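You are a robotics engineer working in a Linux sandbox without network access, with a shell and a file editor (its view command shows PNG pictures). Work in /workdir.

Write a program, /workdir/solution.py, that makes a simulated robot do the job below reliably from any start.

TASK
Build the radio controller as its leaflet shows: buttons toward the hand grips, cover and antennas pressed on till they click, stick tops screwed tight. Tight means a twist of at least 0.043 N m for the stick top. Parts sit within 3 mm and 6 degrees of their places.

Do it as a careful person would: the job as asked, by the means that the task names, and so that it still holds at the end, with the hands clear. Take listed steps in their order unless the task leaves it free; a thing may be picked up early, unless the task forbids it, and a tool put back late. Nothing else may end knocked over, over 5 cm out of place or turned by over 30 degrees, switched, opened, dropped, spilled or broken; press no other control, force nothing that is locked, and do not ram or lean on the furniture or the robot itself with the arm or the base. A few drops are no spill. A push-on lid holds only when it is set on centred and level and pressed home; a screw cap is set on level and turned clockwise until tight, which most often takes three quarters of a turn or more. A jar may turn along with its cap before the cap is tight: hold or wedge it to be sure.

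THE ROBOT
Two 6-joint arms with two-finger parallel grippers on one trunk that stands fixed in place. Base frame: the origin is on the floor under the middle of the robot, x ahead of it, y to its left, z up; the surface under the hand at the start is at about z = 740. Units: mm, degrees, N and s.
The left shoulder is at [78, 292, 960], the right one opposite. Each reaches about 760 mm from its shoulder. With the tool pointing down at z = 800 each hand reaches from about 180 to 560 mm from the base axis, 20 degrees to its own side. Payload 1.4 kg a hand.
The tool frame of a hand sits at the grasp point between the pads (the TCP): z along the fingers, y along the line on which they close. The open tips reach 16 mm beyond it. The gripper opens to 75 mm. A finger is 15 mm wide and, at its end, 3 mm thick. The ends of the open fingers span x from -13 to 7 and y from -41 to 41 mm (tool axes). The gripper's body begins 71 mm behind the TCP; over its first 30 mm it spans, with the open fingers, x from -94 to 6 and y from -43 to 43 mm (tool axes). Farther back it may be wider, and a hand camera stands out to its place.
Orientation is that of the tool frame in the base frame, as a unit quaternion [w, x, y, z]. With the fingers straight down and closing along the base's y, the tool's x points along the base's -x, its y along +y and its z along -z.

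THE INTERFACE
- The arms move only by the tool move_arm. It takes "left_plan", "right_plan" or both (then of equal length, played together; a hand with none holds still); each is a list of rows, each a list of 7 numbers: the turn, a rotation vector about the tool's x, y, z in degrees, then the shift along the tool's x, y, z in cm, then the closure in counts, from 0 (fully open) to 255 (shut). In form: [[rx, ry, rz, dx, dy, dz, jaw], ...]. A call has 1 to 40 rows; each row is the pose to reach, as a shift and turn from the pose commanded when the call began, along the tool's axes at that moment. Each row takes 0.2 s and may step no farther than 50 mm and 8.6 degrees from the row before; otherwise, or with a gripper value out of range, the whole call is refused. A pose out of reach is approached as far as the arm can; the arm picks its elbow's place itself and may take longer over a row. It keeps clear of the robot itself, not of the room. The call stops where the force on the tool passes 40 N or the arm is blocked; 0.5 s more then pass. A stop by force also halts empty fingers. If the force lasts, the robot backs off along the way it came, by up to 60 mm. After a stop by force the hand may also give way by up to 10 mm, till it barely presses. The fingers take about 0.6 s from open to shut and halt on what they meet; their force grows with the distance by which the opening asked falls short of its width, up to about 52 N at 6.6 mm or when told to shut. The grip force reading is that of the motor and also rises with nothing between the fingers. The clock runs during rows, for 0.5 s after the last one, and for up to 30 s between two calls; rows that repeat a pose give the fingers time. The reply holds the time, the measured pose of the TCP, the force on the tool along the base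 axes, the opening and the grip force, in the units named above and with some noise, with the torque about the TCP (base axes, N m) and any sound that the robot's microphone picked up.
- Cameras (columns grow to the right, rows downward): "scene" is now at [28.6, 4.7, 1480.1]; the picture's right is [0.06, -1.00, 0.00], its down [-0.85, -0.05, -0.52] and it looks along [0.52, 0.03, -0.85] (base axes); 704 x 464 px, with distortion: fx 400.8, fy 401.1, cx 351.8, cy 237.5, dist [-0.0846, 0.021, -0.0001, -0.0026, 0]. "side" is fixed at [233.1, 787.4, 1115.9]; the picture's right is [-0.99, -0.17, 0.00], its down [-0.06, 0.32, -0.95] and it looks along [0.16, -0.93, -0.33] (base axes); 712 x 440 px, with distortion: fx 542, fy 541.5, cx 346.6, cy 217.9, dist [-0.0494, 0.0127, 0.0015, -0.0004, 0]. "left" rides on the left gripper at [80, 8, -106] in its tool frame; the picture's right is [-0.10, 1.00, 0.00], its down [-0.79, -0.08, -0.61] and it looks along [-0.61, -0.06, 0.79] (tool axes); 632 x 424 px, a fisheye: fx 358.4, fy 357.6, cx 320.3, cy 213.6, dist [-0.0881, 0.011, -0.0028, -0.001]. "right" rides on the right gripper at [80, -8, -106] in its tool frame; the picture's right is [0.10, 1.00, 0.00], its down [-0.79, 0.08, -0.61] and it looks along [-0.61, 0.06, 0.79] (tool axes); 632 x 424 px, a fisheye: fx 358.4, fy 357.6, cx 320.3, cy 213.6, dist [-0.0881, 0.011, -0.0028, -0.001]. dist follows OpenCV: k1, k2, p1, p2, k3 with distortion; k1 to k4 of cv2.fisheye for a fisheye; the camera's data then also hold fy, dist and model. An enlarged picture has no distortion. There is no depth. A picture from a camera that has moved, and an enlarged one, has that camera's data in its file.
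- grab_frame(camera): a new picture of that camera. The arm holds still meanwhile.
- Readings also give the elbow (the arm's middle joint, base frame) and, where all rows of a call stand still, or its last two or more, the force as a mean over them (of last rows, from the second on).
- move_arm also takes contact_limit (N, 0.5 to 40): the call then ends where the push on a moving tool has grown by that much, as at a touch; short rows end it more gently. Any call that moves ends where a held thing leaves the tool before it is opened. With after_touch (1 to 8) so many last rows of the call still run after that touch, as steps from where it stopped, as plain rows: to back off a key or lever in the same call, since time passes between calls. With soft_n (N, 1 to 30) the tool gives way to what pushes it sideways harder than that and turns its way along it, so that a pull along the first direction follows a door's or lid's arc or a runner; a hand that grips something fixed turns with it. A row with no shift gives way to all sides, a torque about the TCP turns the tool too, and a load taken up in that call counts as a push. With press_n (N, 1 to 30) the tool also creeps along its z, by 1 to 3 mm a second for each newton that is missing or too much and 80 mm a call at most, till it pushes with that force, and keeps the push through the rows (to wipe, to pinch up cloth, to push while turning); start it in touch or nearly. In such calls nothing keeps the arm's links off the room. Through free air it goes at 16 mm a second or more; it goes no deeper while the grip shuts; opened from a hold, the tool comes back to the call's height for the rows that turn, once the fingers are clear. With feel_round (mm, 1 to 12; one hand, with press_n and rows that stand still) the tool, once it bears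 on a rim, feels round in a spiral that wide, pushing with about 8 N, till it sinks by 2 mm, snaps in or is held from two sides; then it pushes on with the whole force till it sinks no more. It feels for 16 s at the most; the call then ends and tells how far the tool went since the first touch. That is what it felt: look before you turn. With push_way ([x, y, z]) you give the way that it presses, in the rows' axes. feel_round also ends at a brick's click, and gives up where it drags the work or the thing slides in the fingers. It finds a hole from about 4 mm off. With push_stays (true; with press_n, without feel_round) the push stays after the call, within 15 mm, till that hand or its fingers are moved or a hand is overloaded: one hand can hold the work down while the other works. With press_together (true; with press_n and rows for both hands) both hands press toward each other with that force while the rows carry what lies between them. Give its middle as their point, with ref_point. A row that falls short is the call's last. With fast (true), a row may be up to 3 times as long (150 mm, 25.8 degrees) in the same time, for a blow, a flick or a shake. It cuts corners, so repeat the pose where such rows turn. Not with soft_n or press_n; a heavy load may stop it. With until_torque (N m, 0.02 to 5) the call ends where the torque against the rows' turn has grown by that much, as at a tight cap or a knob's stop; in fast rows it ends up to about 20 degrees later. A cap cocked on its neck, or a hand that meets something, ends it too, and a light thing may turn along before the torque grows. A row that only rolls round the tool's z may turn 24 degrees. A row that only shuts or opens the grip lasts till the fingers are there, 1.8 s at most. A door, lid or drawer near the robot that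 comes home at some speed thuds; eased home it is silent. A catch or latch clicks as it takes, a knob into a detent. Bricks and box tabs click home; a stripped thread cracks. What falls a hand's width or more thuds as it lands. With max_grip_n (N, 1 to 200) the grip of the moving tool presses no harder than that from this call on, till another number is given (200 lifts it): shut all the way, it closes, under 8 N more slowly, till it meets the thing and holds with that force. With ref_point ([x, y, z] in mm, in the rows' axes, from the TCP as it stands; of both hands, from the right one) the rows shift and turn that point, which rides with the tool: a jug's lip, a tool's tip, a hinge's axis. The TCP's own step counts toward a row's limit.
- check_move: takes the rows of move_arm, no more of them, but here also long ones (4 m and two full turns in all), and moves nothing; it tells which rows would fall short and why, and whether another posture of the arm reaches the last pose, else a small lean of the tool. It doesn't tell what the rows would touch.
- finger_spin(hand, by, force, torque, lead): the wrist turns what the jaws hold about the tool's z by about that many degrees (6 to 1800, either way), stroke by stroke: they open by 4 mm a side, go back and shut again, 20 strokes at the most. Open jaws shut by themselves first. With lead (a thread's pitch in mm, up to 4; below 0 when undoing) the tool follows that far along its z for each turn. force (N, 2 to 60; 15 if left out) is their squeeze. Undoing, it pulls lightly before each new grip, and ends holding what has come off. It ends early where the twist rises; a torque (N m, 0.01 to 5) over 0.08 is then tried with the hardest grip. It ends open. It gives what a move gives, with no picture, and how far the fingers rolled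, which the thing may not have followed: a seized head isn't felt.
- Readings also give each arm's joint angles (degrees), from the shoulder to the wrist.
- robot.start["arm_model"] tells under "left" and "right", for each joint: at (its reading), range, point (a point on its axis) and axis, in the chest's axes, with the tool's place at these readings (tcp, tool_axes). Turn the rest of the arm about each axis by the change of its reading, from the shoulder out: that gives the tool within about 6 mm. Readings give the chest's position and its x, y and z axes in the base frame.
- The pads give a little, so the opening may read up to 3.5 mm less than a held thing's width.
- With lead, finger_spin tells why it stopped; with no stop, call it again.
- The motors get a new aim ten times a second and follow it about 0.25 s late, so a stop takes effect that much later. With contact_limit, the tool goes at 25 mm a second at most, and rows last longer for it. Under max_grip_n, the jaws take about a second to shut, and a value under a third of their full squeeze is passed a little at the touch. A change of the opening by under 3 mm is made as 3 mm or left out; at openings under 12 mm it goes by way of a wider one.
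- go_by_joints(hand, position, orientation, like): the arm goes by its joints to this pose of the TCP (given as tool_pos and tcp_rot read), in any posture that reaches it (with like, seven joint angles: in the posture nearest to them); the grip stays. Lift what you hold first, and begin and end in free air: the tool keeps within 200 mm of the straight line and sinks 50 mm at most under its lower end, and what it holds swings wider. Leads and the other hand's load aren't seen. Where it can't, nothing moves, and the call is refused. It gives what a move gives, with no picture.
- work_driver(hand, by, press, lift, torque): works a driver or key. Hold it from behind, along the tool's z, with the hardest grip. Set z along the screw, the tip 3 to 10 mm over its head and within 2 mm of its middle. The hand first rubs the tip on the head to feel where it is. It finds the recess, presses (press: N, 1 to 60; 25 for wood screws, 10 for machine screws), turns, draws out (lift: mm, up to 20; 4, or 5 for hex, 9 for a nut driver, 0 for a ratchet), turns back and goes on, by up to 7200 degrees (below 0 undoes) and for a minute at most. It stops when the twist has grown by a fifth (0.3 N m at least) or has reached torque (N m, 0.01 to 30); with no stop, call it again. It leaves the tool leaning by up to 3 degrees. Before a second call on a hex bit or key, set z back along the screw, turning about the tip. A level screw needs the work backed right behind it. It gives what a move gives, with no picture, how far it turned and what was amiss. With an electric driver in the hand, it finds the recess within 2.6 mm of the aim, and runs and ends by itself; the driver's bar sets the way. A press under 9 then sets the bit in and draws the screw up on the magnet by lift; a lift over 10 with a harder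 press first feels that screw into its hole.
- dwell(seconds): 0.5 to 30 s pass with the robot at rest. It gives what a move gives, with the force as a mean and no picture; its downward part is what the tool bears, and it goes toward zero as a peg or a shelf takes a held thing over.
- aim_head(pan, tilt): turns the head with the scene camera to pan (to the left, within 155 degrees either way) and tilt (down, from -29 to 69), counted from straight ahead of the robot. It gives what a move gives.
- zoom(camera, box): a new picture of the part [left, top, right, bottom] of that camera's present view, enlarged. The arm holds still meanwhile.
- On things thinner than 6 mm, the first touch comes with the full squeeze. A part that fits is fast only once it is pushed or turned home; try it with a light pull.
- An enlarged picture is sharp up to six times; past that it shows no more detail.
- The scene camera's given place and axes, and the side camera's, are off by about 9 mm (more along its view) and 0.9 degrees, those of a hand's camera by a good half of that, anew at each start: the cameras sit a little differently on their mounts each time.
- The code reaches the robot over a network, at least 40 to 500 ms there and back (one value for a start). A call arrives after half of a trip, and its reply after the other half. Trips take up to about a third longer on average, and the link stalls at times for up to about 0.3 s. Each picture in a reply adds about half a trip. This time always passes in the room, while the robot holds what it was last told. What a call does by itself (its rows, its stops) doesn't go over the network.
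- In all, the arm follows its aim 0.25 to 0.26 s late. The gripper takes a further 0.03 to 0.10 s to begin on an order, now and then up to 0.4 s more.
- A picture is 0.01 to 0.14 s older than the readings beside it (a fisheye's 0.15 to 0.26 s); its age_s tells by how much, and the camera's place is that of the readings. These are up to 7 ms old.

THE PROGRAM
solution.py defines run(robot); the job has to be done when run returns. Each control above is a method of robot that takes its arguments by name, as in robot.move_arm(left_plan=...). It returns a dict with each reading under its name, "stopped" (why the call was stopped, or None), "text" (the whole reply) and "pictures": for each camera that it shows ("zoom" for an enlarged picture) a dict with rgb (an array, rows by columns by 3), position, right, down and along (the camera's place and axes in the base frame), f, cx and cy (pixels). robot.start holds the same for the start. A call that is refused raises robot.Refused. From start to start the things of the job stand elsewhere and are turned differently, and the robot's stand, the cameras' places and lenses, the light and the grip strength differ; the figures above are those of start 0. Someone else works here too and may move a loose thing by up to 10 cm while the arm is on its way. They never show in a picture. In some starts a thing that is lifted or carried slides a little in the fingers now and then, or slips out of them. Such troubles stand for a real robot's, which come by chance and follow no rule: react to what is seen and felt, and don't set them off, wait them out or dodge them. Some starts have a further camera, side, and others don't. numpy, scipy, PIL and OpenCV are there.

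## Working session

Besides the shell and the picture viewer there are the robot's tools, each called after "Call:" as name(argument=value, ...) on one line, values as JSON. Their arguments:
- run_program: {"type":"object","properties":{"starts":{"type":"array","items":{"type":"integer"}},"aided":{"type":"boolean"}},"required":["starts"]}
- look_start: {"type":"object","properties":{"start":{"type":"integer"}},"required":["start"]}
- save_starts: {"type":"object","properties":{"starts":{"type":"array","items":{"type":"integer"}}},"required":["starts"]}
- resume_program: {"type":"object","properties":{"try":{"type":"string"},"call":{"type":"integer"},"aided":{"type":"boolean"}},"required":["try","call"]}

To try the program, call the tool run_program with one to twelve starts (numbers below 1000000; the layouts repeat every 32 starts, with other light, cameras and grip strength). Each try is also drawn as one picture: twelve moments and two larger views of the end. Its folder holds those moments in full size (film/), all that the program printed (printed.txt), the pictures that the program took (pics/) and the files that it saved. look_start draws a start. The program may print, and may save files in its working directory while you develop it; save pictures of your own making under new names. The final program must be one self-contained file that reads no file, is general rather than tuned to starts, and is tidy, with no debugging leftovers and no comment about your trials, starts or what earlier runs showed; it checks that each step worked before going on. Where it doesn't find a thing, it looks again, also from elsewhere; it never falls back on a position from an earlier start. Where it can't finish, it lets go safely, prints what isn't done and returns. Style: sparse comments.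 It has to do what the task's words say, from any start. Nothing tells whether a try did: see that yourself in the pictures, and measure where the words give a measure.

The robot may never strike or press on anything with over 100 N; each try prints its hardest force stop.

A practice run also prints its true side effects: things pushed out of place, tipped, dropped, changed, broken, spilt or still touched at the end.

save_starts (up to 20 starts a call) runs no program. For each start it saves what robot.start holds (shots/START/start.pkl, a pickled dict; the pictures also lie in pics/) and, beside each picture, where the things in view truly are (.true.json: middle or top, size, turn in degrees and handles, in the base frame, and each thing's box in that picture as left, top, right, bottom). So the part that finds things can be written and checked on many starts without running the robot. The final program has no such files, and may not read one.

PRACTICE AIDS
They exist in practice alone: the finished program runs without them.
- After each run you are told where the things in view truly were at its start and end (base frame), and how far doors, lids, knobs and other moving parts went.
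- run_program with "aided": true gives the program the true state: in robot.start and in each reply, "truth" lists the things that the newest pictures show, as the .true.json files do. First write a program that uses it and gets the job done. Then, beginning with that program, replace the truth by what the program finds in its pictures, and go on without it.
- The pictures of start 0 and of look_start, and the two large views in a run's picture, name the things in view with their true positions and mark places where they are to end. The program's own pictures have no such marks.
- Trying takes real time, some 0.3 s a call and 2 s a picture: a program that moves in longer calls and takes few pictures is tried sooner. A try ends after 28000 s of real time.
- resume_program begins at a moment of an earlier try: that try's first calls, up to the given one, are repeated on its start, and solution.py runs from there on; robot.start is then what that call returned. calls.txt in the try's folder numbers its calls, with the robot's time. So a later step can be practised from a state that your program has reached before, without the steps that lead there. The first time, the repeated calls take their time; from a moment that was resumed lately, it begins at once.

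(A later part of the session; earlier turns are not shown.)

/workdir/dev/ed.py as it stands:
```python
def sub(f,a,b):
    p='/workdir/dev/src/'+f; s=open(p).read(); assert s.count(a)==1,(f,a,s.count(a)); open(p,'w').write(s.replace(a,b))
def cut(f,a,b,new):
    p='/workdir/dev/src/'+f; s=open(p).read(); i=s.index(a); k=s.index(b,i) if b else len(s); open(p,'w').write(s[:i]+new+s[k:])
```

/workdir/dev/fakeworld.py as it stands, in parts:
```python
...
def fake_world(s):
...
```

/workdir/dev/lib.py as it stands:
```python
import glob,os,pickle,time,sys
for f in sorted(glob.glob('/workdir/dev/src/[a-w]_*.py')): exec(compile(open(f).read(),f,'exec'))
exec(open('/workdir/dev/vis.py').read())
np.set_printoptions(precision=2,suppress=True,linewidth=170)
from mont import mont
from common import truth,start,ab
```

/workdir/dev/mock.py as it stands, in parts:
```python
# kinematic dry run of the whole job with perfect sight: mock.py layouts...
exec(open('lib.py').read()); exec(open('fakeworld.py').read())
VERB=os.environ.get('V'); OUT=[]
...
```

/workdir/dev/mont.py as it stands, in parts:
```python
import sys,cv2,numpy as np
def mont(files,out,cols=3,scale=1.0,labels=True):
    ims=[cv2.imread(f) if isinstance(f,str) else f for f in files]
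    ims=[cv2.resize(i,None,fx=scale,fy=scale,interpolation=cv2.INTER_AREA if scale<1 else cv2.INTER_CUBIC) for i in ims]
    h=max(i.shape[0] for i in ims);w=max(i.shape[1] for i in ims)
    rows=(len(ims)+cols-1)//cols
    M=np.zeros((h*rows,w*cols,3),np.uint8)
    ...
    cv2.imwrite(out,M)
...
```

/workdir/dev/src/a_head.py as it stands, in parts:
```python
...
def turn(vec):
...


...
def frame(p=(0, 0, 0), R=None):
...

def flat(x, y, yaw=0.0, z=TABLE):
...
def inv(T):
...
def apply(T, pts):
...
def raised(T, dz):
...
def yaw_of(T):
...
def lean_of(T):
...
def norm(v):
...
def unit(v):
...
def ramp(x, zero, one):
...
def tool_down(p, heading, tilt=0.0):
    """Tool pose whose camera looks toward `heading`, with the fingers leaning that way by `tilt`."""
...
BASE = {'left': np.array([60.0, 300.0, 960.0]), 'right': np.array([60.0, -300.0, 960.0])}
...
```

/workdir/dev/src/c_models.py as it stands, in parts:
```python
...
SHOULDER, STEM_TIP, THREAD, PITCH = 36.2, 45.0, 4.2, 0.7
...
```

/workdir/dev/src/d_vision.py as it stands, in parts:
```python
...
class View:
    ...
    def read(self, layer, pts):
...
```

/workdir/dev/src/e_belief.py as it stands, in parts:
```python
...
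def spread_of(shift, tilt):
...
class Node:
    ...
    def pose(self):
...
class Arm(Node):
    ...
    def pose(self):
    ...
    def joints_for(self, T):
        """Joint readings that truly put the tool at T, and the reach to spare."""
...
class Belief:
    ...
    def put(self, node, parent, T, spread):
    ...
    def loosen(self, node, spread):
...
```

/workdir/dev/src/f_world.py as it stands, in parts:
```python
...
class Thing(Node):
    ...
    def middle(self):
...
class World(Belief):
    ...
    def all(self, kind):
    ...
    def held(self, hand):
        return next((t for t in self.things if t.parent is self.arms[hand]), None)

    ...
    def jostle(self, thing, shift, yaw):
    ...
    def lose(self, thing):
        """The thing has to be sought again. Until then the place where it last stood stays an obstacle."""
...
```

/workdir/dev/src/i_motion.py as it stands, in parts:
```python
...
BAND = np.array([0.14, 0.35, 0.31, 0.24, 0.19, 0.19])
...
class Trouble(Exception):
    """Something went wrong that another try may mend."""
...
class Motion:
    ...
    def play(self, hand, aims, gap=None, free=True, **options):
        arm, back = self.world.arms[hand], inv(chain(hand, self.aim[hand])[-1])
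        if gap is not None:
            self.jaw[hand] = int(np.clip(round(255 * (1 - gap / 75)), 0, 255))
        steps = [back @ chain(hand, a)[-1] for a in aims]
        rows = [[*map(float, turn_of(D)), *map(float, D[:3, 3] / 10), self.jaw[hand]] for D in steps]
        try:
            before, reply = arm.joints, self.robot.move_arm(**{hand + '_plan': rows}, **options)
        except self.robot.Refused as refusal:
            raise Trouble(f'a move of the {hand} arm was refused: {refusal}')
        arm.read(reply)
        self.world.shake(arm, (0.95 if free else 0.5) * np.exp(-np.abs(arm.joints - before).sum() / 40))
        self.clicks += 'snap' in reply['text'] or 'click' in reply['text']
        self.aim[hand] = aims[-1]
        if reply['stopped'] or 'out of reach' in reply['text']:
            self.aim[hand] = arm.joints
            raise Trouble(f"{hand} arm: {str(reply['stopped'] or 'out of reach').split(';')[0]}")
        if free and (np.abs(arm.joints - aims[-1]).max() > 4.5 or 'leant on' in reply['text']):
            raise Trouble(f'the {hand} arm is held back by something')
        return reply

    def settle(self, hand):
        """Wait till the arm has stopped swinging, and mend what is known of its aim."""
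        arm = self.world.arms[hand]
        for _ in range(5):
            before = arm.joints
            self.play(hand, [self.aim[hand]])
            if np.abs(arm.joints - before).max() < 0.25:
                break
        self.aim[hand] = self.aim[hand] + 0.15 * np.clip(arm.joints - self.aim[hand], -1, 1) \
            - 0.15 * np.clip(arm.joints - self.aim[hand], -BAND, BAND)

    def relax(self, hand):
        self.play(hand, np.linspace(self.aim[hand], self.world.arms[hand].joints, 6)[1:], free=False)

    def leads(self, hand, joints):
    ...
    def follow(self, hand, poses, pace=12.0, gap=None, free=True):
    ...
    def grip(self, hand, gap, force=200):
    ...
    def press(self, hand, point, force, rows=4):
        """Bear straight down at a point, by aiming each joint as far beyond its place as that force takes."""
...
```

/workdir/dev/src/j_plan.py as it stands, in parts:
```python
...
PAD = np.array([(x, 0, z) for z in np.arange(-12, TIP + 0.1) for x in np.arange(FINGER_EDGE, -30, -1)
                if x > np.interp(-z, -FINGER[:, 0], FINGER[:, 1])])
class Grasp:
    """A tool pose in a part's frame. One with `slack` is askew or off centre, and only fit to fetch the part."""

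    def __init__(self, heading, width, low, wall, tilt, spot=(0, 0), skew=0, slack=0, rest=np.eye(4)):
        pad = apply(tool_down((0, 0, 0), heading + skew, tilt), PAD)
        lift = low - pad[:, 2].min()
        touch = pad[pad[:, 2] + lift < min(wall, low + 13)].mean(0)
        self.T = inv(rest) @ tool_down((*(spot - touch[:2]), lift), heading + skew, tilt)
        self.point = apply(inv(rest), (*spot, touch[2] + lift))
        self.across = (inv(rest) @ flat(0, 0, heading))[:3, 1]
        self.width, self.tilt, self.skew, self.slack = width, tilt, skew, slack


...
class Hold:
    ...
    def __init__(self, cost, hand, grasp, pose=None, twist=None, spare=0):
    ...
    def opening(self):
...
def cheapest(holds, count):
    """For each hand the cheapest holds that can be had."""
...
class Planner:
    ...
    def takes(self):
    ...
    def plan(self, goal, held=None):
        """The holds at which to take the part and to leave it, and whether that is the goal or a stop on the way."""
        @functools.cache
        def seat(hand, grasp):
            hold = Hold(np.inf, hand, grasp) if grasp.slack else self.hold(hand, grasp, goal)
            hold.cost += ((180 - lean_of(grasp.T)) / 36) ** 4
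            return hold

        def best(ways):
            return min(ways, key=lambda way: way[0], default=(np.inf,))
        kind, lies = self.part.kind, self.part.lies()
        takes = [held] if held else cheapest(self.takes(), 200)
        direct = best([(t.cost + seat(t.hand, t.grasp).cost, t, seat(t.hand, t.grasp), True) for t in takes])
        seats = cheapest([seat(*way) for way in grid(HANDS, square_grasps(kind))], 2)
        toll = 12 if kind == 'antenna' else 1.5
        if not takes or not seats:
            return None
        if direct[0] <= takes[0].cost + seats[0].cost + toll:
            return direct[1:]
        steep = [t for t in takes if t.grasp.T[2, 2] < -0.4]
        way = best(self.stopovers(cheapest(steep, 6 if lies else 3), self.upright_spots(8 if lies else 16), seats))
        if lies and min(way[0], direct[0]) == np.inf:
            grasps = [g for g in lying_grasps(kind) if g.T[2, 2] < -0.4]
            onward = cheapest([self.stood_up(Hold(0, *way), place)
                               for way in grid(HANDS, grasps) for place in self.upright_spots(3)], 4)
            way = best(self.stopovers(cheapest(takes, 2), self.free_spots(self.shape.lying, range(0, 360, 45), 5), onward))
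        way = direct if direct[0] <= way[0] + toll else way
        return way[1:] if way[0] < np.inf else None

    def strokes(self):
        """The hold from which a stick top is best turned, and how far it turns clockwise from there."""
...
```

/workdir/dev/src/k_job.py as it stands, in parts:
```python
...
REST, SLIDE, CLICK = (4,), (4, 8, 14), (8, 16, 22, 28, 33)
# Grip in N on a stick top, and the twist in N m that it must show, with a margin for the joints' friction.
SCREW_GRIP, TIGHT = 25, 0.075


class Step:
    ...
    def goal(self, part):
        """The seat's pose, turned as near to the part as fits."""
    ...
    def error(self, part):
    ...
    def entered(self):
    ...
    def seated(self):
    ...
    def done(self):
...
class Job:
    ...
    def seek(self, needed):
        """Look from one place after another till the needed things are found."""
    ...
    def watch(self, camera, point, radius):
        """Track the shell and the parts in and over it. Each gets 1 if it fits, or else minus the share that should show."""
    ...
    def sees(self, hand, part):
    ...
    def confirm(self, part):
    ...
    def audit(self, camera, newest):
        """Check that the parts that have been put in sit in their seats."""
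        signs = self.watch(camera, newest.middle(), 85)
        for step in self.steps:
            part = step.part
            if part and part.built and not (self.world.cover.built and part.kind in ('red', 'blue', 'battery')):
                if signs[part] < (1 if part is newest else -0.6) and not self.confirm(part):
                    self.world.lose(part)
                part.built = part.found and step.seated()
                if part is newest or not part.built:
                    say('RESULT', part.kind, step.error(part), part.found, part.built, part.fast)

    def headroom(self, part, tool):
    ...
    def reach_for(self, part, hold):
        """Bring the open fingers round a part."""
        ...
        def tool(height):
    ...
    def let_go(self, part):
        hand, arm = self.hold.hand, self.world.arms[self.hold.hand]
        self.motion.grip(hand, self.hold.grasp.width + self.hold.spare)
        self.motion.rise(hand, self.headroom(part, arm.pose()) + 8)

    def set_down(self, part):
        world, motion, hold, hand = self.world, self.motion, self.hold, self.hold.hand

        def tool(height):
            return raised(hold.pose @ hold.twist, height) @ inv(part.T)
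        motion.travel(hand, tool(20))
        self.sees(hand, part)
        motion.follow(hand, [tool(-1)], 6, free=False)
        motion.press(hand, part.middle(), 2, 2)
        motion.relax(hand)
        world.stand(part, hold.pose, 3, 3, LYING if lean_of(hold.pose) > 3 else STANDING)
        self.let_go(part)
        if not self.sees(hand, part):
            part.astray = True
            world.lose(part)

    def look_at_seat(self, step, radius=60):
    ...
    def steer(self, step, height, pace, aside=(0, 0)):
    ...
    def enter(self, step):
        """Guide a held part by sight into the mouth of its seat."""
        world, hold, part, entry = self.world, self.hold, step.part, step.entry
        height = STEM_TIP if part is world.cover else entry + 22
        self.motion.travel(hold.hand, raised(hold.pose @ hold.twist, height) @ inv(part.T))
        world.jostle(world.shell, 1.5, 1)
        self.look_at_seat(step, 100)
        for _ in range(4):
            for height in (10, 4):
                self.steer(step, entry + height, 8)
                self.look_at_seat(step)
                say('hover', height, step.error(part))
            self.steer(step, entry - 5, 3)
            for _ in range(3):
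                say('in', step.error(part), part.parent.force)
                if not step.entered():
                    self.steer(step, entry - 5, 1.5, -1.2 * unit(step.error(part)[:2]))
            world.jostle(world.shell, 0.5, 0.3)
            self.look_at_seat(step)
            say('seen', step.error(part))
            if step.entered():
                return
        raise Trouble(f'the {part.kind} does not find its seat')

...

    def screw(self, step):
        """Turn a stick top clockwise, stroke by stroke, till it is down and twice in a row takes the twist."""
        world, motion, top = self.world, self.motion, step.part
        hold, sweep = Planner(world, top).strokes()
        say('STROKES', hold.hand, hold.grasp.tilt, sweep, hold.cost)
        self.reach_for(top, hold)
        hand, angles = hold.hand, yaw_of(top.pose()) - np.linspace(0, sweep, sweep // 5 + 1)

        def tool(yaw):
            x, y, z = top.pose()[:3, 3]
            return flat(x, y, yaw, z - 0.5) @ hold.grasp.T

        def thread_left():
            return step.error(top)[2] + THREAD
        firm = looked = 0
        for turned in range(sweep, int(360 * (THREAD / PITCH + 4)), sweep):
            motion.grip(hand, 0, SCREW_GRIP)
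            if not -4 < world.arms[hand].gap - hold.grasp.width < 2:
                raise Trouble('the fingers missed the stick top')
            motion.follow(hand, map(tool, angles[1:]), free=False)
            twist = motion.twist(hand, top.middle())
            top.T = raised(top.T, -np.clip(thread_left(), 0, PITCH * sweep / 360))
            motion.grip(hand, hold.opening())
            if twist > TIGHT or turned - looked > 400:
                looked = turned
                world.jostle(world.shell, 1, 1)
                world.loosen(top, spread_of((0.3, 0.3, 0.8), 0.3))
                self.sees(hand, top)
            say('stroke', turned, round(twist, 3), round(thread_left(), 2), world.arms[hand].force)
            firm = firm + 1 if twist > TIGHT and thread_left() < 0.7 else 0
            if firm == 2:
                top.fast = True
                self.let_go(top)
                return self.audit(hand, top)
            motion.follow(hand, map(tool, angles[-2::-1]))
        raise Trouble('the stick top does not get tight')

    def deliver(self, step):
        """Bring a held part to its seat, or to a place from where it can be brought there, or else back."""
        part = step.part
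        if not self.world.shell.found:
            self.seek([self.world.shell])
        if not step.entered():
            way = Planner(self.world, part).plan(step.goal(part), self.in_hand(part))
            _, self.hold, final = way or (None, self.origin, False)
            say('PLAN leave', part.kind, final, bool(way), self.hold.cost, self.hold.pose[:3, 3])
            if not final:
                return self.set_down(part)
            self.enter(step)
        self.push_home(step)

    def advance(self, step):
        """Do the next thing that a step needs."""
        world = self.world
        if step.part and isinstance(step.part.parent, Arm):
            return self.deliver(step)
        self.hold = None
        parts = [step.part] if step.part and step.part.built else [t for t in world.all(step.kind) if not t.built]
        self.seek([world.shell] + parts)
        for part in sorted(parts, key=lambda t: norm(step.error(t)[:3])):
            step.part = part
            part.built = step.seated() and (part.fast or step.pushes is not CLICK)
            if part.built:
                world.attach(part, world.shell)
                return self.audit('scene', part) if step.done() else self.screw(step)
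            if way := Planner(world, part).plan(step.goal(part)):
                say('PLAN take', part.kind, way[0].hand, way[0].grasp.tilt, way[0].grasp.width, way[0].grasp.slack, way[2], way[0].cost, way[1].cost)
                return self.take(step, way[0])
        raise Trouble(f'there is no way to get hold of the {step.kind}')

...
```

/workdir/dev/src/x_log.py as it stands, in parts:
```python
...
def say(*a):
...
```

```bash
cd /workdir/dev; python3 - <<'E'
from ed import *
sub('f_world.py',"return next((t for t in self.things if t.parent is self.arms[hand]), None)","return next((t for t in self.things if t.parent is self.arms.get(hand)), None)")
cut('i_motion.py',"        self.aim[hand] = aims[-1]\n","    def relax","""        self.aim[hand] = aims[-1]
        if reply['stopped'] or 'out of reach' in reply['text']:
            self.aim[hand] = arm.joints
            raise Trouble(f"{hand} arm: {str(reply['stopped'] or 'out of reach').split(';')[0]}")
        if free:
            # In free air, what the joints miss beyond their friction is the load's weight or an error of the aim.
            miss = arm.joints - functools.reduce(lambda a, aim: np.clip(a, aim - BAND, aim + BAND), aims, before)
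            if np.abs(miss).max() > 4.5 or 'leant on' in reply['text']:
                raise Trouble(f'the {hand} arm is held back by something')
            self.aim[hand] = aims[-1] + 0.2 * miss / max(1, np.abs(miss).max())
        return reply

    def settle(self, hand):
        \"\"\"Wait till the arm has stopped swinging.\"\"\"
        arm = self.world.arms[hand]
        for _ in range(5):
            before = arm.joints
            self.play(hand, [self.aim[hand]])
            if np.abs(arm.joints - before).max() < 0.45:
                break

""")
cut('k_job.py',"        for _ in range(4):\n            for height in (10, 4)","    def screw","""        aside = np.zeros(2)
        for _ in range(5):
            for height in (10, 4):
                self.steer(step, entry + height, 8, aside)
                self.look_at_seat(step)
                say('hover', height, step.error(part))
            self.steer(step, entry - 4, 3, aside)
            for _ in range(2):
                say('in', step.error(part), part.parent.force)
                if not step.entered():
                    self.steer(step, entry - 5, 1.5, aside - 1.2 * unit(step.error(part)[:2]))
            world.jostle(world.shell, 0.5, 0.3)
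            self.look_at_seat(step)
            say('seen', step.error(part))
            if step.entered():
                return
            aside = 0.6 * aside - 0.8 * unit(step.error(part)[:2])
        raise Trouble(f'the {step.title} does not find its seat')

    def push(self, step):
        \"\"\"Press harder and harder till the part clicks or is seen to be all the way down. Returns whether it is.\"\"\"
        motion, part, hand, clicks = self.motion, step.part, self.hold.hand, self.motion.clicks
        self.steer(step, min(step.error(part)[2], 0) - 1.5, 3)
        for force in step.pushes:
            with contextlib.suppress(Trouble):
                motion.press(hand, part.middle(), force)
            say('press', force, part.parent.force, step.error(part))
            if motion.clicks > clicks or abs(part.parent.gap + 1 - self.hold.grasp.width) > 3:
                return motion.clicks > clicks
            if step.pushes is not CLICK or force == CLICK[-1]:
                motion.relax(hand)
                self.look_at_seat(step)
                say('depth', step.error(part))
                if step.error(part)[2] < 0.8:
                    return True
        return False

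    def push_home(self, step):
        world, part, hand = self.world, step.part, self.hold.hand
        with contextlib.suppress(Trouble):
            part.fast |= self.push(step) and step.pushes is CLICK
            self.motion.relax(hand)
        dragged = min(norm(step.error(part)[:2]), 10)
        world.put(part, world.shell, inv(world.shell.pose()) @ step.goal(part), spread_of(1.5, 2))
        world.jostle(world.shell, 1 + dragged, 0.6 + dragged / 2)
        part.built = True
        self.let_go(part)
        self.audit(hand, part)
        if not part.built or step.pushes is CLICK and not part.fast:
            raise Trouble(f'the {step.title} is not home yet')

""")
sub('k_job.py',"""        self.motion.grip(hand, self.hold.grasp.width + self.hold.spare)
""","""        self.motion.relax(hand)
        self.motion.grip(hand, self.hold.grasp.width + self.hold.spare)
""")
sub('k_job.py',"""        motion.press(hand, part.middle(), 2, 2)
        motion.relax(hand)
""","""        motion.press(hand, part.middle(), 2, 2)
""")
sub('k_job.py',"""        signs = self.watch(camera, newest.middle(), 85)
        for step in self.steps:
            part = step.part
            if part and part.built and not (self.world.cover.built and part.kind in ('red', 'blue', 'battery')):
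                if signs[part] < (1 if part is newest else -0.6) and not self.confirm(part):
                    self.world.lose(part)
                part.built = part.found and step.seated()
                if part is newest or not part.built:
                    say('RESULT', part.kind, step.error(part), part.found, part.built, part.fast)
""","""        world = self.world
        if not world.shell.found:
            self.seek([world.shell])
        signs = self.watch(camera, newest.middle(), 85)
        for step in self.steps:
            part = step.part
            if part and part.built and not (world.cover.built and part.kind in ('red', 'blue', 'battery')):
                if signs[part] < (1 if part is newest else -0.6) and not self.confirm(part):
                    world.lose(part)
                part.built = part.found and step.seated()
                if part is newest or not part.built:
                    say('RESULT', part.kind, step.error(part), part.found, part.built, part.fast)
                if step.done() and part.kind != 'top':
                    world.put(part, world.shell, inv(world.shell.pose()) @ step.goal(part), SEATED)
""")
sub('k_job.py',"SCREW_GRIP, TIGHT = 25, 0.075\n","SCREW_GRIP, TIGHT = 25, 0.075\nSEATED = spread_of((0.25, 0.25, 0.15), (0.15, 0.15, 0.5))\n")
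cut('k_job.py',"    def screw","    def deliver",'''    def screw(self, step):
        """Turn a stick top clockwise, at last in short strokes, till it is down and keeps taking the twist."""
        world, motion, top = self.world, self.motion, step.part
        hold, sweep = Planner(world, top).strokes()
        say('STROKES', hold.hand, hold.grasp.tilt, sweep, hold.cost)
        self.reach_for(top, hold)
        hand, end = hold.hand, yaw_of(top.pose()) - sweep

        def stroke(first, last):
            x, y, z = top.pose()[:3, 3]
            return [flat(x, y, end + angle, z - 1) @ hold.grasp.T for angle in np.linspace(first, last, 30)[1:]]

        def thread_left():
            return step.error(top)[2] + THREAD
        firm, turned, looked, loose = 0, 0, 0, [0]
        while turned < 360 * (THREAD / PITCH + 3):
            motion.grip(hand, 0, SCREW_GRIP)
            if not -4 < world.arms[hand].gap - hold.grasp.width < 2:
                raise Trouble('the fingers missed the stick top')
            motion.follow(hand, stroke(sweep, 0), free=False)
            twist, turned = motion.twist(hand, top.middle()), turned + sweep
            top.T = raised(top.T, -np.clip(thread_left() - 0.3, 0, PITCH * sweep / 360))
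            say('stroke', turned, round(twist, 3), round(thread_left(), 2), world.arms[hand].force, world.arms[hand].gap)
            motion.grip(hand, hold.opening())
            if twist > TIGHT or turned - looked > 400:
                looked = turned
                world.jostle(world.shell, 1, 1)
                world.loosen(top, spread_of((0.1, 0.1, 0.5), 0.1))
                self.sees(hand, top)
            if thread_left() > 0.9:
                loose.append(twist)
            else:
                firm, sweep = max(firm + (1 if twist > max(TIGHT, np.median(loose) + 0.05) else -1), 0), min(sweep, 75)
            if firm == 3:
                top.fast = True
                self.let_go(top)
                return self.audit(hand, top)
            motion.follow(hand, stroke(0, sweep))
        raise Trouble('the stick top does not get tight')

''')
sub('j_plan.py',"""            hold.cost += ((180 - lean_of(grasp.T)) / 36) ** 4
""","""            if hold.cost < np.inf:
                spare = self.world.arms[hand].joints_for(hold.tool())[1]
                hold.cost += ((180 - lean_of(grasp.T)) / 34) ** 4 + 2 * ramp(spare, 20, 5)
""")
sub('j_plan.py',"toll = 12 if kind == 'antenna' else 1.5","toll = 2.5 if kind == 'antenna' else 1.5")
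E
cat > t25.py <<'E'
# why is there no hold: t25.py layout kind [index]
exec(open('lib.py').read()); exec(open('fakeworld.py').read())
w=fake_world(int(sys.argv[1]))
print([(t.kind,tuple(t.middle()[:2].round().astype(int).tolist()),round(yaw_of(t.pose()))) for t in w.things+[w.leaflet]])
order=['red','blue','battery','module','cover','top']
gone=[t for t in w.things if t.kind in order[:order.index(sys.argv[2])]]
for t in w.all(sys.argv[2]):
    for wo in [()]+[(o,) for o in w.things if o is not t and o not in gone and norm(o.middle()-t.middle())<170]+[tuple(w.all('antenna'))]:
        p=Planner(w,t,(*gone,*wo)); hs=cheapest(p.takes(),200)
        print(t.middle(),'without',[(o.kind,o.middle()[:2].round()) for o in wo],len(hs),[(h.hand[0],h.grasp.tilt,h.grasp.skew,round(float(h.cost),1)) for h in hs[:3]])
        if not wo and len(hs)>8: break
E
python3 t25.py 13 top; python3 t25.py 20 top;  python3 t25.py 28 battery; python3 t25.py 28 top
```

```text
[('shell', (367, -300), -91), ('cover', (215, -313), 107), ('red', (266, -166), 176), ('blue', (372, -96), 28), ('battery', (288, -65), -20), ('module', (214, -446), -32), ('strip', (287, -517), -87), ('antenna', (286, -490), -87), ('antenna', (289, -544), -87), ('top', (208, -540), -110), ('top', (303, -612), -132), ('leaflet', (502, -409), -84)]
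[ 208.   -540.    748.35] without [] 1 [('r', 54, 0, 3.3)]
[ 208.   -540.    748.35] without [('strip', array([ 287., -517.]))] 1 [('r', 54, 0, 3.3)]
[ 208.   -540.    748.35] without [('antenna', array([ 286., -490.]))] 2 [('r', -24, 0, 1.2), ('r', 54, 0, 3.3)]
[ 208.   -540.    748.35] without [('antenna', array([ 289., -544.]))] 2 [('r', -24, 0, 0.7), ('r', 54, 0, 2.8)]
[ 208.   -540.    748.35] without [('top', array([ 303., -612.]))] 1 [('r', 54, 0, 3.3)]
[ 208.   -540.    748.35] without [('antenna', array([ 286., -490.])), ('antenna', array([ 289., -544.]))] 2 [('r', -24, 0, 0.4), ('r', 54, 0, 2.8)]
[ 303.   -612.    748.35] without [] 3 [('r', -30, 0, 1.3), ('r', 54, 0, 3.0), ('r', 45, 0, 5.9)]
[ 303.   -612.    748.35] without [('strip', array([ 287., -517.]))] 3 [('r', -30, 0, 1.3), ('r', 54, 0, 3.0), ('r', 45, 0, 5.9)]
[ 303.   -612.    748.35] without [('antenna', array([ 286., -490.]))] 3 [('r', -30, 0, 1.3), ('r', 54, 0, 3.0), ('r', 45, 0, 3.5)]
[ 303.   -612.    748.35] without [('antenna', array([ 289., -544.]))] 5 [('r', -30, 0, 1.3), ('r', 48, 0, 1.3), ('r', 54, 0, 1.6)]
[ 303.   -612.    748.35] without [('top', array([ 208., -540.]))] 3 [('r', -30, 0, 1.3), ('r', 54, 0, 3.0), ('r', 45, 0, 5.9)]
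[ 303.   -612.    748.35] without [('antenna', array([ 286., -490.])), ('antenna', array([ 289., -544.]))] 5 [('r', 45, 0, 1.1), ('r', 48, 0, 1.2), ('r', -30, 0, 1.3)]
[('shell', (432, 62), 131), ('cover', (320, -22), -47), ('red', (229, 58), 68), ('blue', (301, 173), -30), ('battery', (500, -148), 148), ('module', (592, 52), 129), ('strip', (531, -62), -19), ('antenna', (505, -53), -19), ('antenna', (556, -71), -19), ('top', (565, -209), 51), ('top', (721, -22), 169), ('leaflet', (521, 223), -51)]
[ 565.   -209.    748.35] without [] 8 [('r', -30, 0, 0.5), ('r', -24, 0, 0.7), ('r', 36, 0, 0.8)]
[ 565.   -209.    748.35] without [('strip', array([531., -62.]))] 8 [('r', -30, 0, 0.5), ('r', -24, 0, 0.7), ('r', 36, 0, 0.8)]
[ 565.   -209.    748.35] without [('antenna', array([556., -71.]))] 8 [('r', -30, 0, 0.5), ('r', -24, 0, 0.7), ('r', 36, 0, 0.8)]
[ 565.   -209.    748.35] without [('antenna', array([505., -53.])), ('antenna', array([556., -71.]))] 8 [('r', -30, 0, 0.5), ('r', -24, 0, 0.7), ('r', 36, 0, 0.8)]
[721.   -22.   748.35] without [] 0 []
[721.   -22.   748.35] without [('antenna', array([505., -53.])), ('antenna', array([556., -71.]))] 0 []
[('shell', (351, -142), -94), ('cover', (215, -115), -102), ('red', (435, 82), 160), ('blue', (305, 0), -27), ('battery', (182, -448), -112), ('module', (467, -274), -68), ('strip', (259, -351), -81), ('antenna', (255, -325), -81), ('antenna', (263, -378), -81), ('top', (204, -401), -84), ('top', (263, -252), -17), ('leaflet', (546, -112), -78)]
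[ 182.  -448.   750.5] without [] 0 []
[ 182.  -448.   750.5] without [('strip', array([ 259., -351.]))] 0 []
[ 182.  -448.   750.5] without [('antenna', array([ 255., -325.]))] 0 []
[ 182.  -448.   750.5] without [('antenna', array([ 263., -378.]))] 7 [('r', -24, 28, 3.3), ('r', -24, 28, 3.5), ('r', -24, -42, 4.3)]
[ 182.  -448.   750.5] without [('top', array([ 204., -401.]))] 0 []
[ 182.  -448.   750.5] without [('antenna', array([ 255., -325.])), ('antenna', array([ 263., -378.]))] 7 [('r', -24, 28, 3.3), ('r', -24, 28, 3.5), ('r', -24, -42, 4.3)]
[('shell', (351, -142), -94), ('cover', (215, -115), -102), ('red', (435, 82), 160), ('blue', (305, 0), -27), ('battery', (182, -448), -112), ('module', (467, -274), -68), ('strip', (259, -351), -81), ('antenna', (255, -325), -81), ('antenna', (263, -378), -81), ('top', (204, -401), -84), ('top', (263, -252), -17), ('leaflet', (546, -112), -78)]
[ 204.   -401.    748.35] without [] 0 []
[ 204.   -401.    748.35] without [('strip', array([ 259., -351.]))] 0 []
[ 204.   -401.    748.35] without [('antenna', array([ 255., -325.]))] 0 []
[ 204.   -401.    748.35] without [('antenna', array([ 263., -378.]))] 1 [('r', -24, 0, 0.5)]
[ 204.   -401.    748.35] without [('top', array([ 263., -252.]))] 0 []
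[ 204.   -401.    748.35] without [('antenna', array([ 255., -325.])), ('antenna', array([ 263., -378.]))] 1 [('r', -24, 0, 0.5)]
[ 263.   -252.    748.35] without [] 16 [('r', 0, 0, 0.1), ('r', 8, 0, 0.1), ('r', -12, 0, 0.1)]
```

```bash
cd /workdir/dev; python3 - <<'E'
from ed import *
cut('j_plan.py',"    def __init__(self, heading, width","        self.point =",'''    def __init__(self, heading, width, low, wall, tilt, spot=(0, 0), skew=0, slack=0, rest=np.eye(4), roll=0):
        T = flat(0, 0, heading + skew, 0) @ frame(R=turn((roll, 0, 0))) @ tool_down((0, 0, 0), 0, tilt)
        pad = apply(T, PAD)
        lift = low - pad[:, 2].min()
        touch = pad[pad[:, 2] + lift < min(wall, low + 13)].mean(0)
        self.T = inv(rest) @ frame((*(spot - touch[:2]), lift)) @ T
''')
E
cat > t32.py <<'E'
exec(open('lib.py').read()); exec(open('fakeworld.py').read())
w=fake_world(20); t=w.all('top')[1]; p=Planner(w,t,[o for o in w.things if o.kind in('module',)]); u=unit((t.middle()-BASE['right'])*[1,1,0])
for roll in (0,-15,15,-25,25,-35,35):
    o=[]
    for low in (6,9.6):
      for tilt in (54,56,58,60,62,64,66):
        g=Grasp(0,15,low,16.6,tilt,(-1.5,0),0,5,roll=roll); best=0
        for r in range(690,745,2):
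            pose=flat(*(BASE['right']+r*u)[:2],0)
            if p.hold('right',g,pose).cost<np.inf: best=r
        o.append(best)
    print(roll,o)
E
python3 t32.py
```

```text
0 [706, 0, 0, 0, 0, 0, 0, 706, 712, 0, 0, 0, 0, 0]
-15 [712, 0, 0, 0, 0, 0, 0, 714, 718, 0, 0, 0, 0, 0]
15 [700, 0, 0, 0, 0, 0, 0, 702, 0, 0, 0, 0, 0, 0]
-25 [0, 0, 0, 0, 0, 0, 0, 724, 728, 0, 0, 0, 0, 0]
25 [0, 0, 0, 0, 0, 0, 0, 724, 0, 0, 0, 0, 0, 0]
-35 [0, 0, 0, 0, 0, 0, 0, 736, 738, 0, 0, 0, 0, 0]
35 [0, 0, 0, 0, 0, 0, 0, 0, 0, 0, 0, 0, 0, 0]
```

```bash
cd /workdir/dev; ls -la . src; wc -l src/*.py
```

```text
.:
total 103416
drwxr-xr-x 3 agent agent      4096 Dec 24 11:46 .
drwxr-xr-x 8 agent agent      4096 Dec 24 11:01 ..
-rw-r--r-- 1 agent agent       575 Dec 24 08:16 common.py
-rw-r--r-- 1 agent agent      1562 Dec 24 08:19 e1.py
-rw-r--r-- 1 agent agent       947 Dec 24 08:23 e2.py
-rw-r--r-- 1 agent agent      3014 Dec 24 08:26 e3.py
-rw-r--r-- 1 agent agent      1160 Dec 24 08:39 e4.py
-rw-r--r-- 1 agent agent      1882 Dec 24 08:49 e5.py
-rw-r--r-- 1 agent agent       758 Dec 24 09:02 e6.py
-rw-r--r-- 1 agent agent      1223 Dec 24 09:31 e7.py
-rw-r--r-- 1 agent agent       285 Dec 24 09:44 ed.py
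-rw-r--r-- 1 agent agent      1225 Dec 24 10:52 fakeworld.py
-rw-r--r-- 1 agent agent 105590162 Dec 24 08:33 fits.pkl
-rw-r--r-- 1 agent agent     71386 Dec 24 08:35 fits2.pkl
-rw-r--r-- 1 agent agent       287 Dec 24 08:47 lib.py
-rw-r--r-- 1 agent agent         0 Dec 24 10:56 log.txt
-rwxr-xr-x 1 agent agent       220 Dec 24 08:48 mk.sh
-rw-r--r-- 1 agent agent      2245 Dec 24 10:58 mock.py
-rw-r--r-- 1 agent agent       735 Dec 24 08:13 mont.py
-rw-r--r-- 1 agent agent      1190 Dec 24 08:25 plot.py
-rw-r--r-- 1 agent agent      4371 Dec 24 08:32 pmodels.py
-rw-r--r-- 1 agent agent      1384 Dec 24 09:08 replay.py
-rw-r--r-- 1 agent agent       714 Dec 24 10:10 show.py
-rw-r--r-- 1 agent agent      1157 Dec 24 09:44 snap.py
drwxr-xr-x 2 agent agent      4096 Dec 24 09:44 src
-rw-r--r-- 1 agent agent      1981 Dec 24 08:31 t1.py
-rw-r--r-- 1 agent agent       982 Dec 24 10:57 t10.py
-rw-r--r-- 1 agent agent       283 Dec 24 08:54 t11.py
-rw-r--r-- 1 agent agent      1130 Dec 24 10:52 t12.py
-rw-r--r-- 1 agent agent       617 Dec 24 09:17 t13.py
-rw-r--r-- 1 agent agent      1485 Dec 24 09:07 t14.py
-rw-r--r-- 1 agent agent       463 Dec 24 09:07 t15.py
-rw-r--r-- 1 agent agent      1563 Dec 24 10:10 t16.py
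-rw-r--r-- 1 agent agent      1359 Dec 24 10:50 t17.py
-rw-r--r-- 1 agent agent      1634 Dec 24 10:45 t18.py
-rw-r--r-- 1 agent agent       809 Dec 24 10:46 t19.py
-rw-r--r-- 1 agent agent      2384 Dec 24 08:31 t2.py
-rw-r--r-- 1 agent agent       672 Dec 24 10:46 t20.py
-rw-r--r-- 1 agent agent      1132 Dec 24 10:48 t21.py
-rw-r--r-- 1 agent agent       669 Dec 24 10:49 t22.py
-rw-r--r-- 1 agent agent       580 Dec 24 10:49 t23.py
-rw-r--r-- 1 agent agent      1421 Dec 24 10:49 t24.py
-rw-r--r-- 1 agent agent       834 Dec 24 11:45 t25.py
-rw-r--r-- 1 agent agent      1197 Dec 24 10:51 t26.py
-rw-r--r-- 1 agent agent      1438 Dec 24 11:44 t27.py
-rw-r--r-- 1 agent agent      1757 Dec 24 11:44 t28.py
-rw-r--r-- 1 agent agent      1366 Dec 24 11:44 t29.py
-rw-r--r-- 1 agent agent      1209 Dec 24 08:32 t3.py
-rw-r--r-- 1 agent agent      1257 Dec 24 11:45 t30.py
-rw-r--r-- 1 agent agent       906 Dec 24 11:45 t31.py
-rw-r--r-- 1 agent agent       569 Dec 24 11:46 t32.py
-rw-r--r-- 1 agent agent      2161 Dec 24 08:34 t4.py
-rw-r--r-- 1 agent agent       423 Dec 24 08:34 t5.py
-rw-r--r-- 1 agent agent      3091 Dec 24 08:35 t6.py
-rw-r--r-- 1 agent agent      3347 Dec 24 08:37 t7.py
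-rw-r--r-- 1 agent agent      1270 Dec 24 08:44 t8.py
-rw-r--r-- 1 agent agent       904 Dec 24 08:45 t9.py
-rw-r--r-- 1 agent agent       690 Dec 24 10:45 tr.py
-rw-r--r-- 1 agent agent       388 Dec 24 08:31 vis.py

src:
total 148
drwxr-xr-x 2 agent agent  4096 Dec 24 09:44 .
drwxr-xr-x 3 agent agent  4096 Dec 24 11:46 ..
-rw-r--r-- 1 agent agent  4402 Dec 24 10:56 a_head.py
-rw-r--r-- 1 agent agent  5713 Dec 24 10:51 b_shapes.py
-rw-r--r-- 1 agent agent  8665 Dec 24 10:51 c_models.py
-rw-r--r-- 1 agent agent 11082 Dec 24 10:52 d_vision.py
-rw-r--r-- 1 agent agent  5840 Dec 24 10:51 e_belief.py
-rw-r--r-- 1 agent agent  4341 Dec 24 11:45 f_world.py
-rw-r--r-- 1 agent agent 17128 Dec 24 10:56 g_eyes.py
-rw-r--r-- 1 agent agent  6217 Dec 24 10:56 h_space.py
-rw-r--r-- 1 agent agent  5905 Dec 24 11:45 i_motion.py
-rw-r--r-- 1 agent agent 12299 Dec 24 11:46 j_plan.py
-rw-r--r-- 1 agent agent 20313 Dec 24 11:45 k_job.py
-rw-r--r-- 1 agent agent  2886 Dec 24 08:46 x_exp.py
-rw-r--r-- 1 agent agent  2310 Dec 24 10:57 x_log.py
-rw-r--r-- 1 agent agent   149 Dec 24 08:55 x_run.py
   153 src/a_head.py
   133 src/b_shapes.py
   201 src/c_models.py
   209 src/d_vision.py
   158 src/e_belief.py
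    88 src/f_world.py
   294 src/g_eyes.py
   117 src/h_space.py
   122 src/i_motion.py
   221 src/j_plan.py
   434 src/k_job.py
    48 src/x_exp.py
    38 src/x_log.py
     4 src/x_run.py
  2220 total
```

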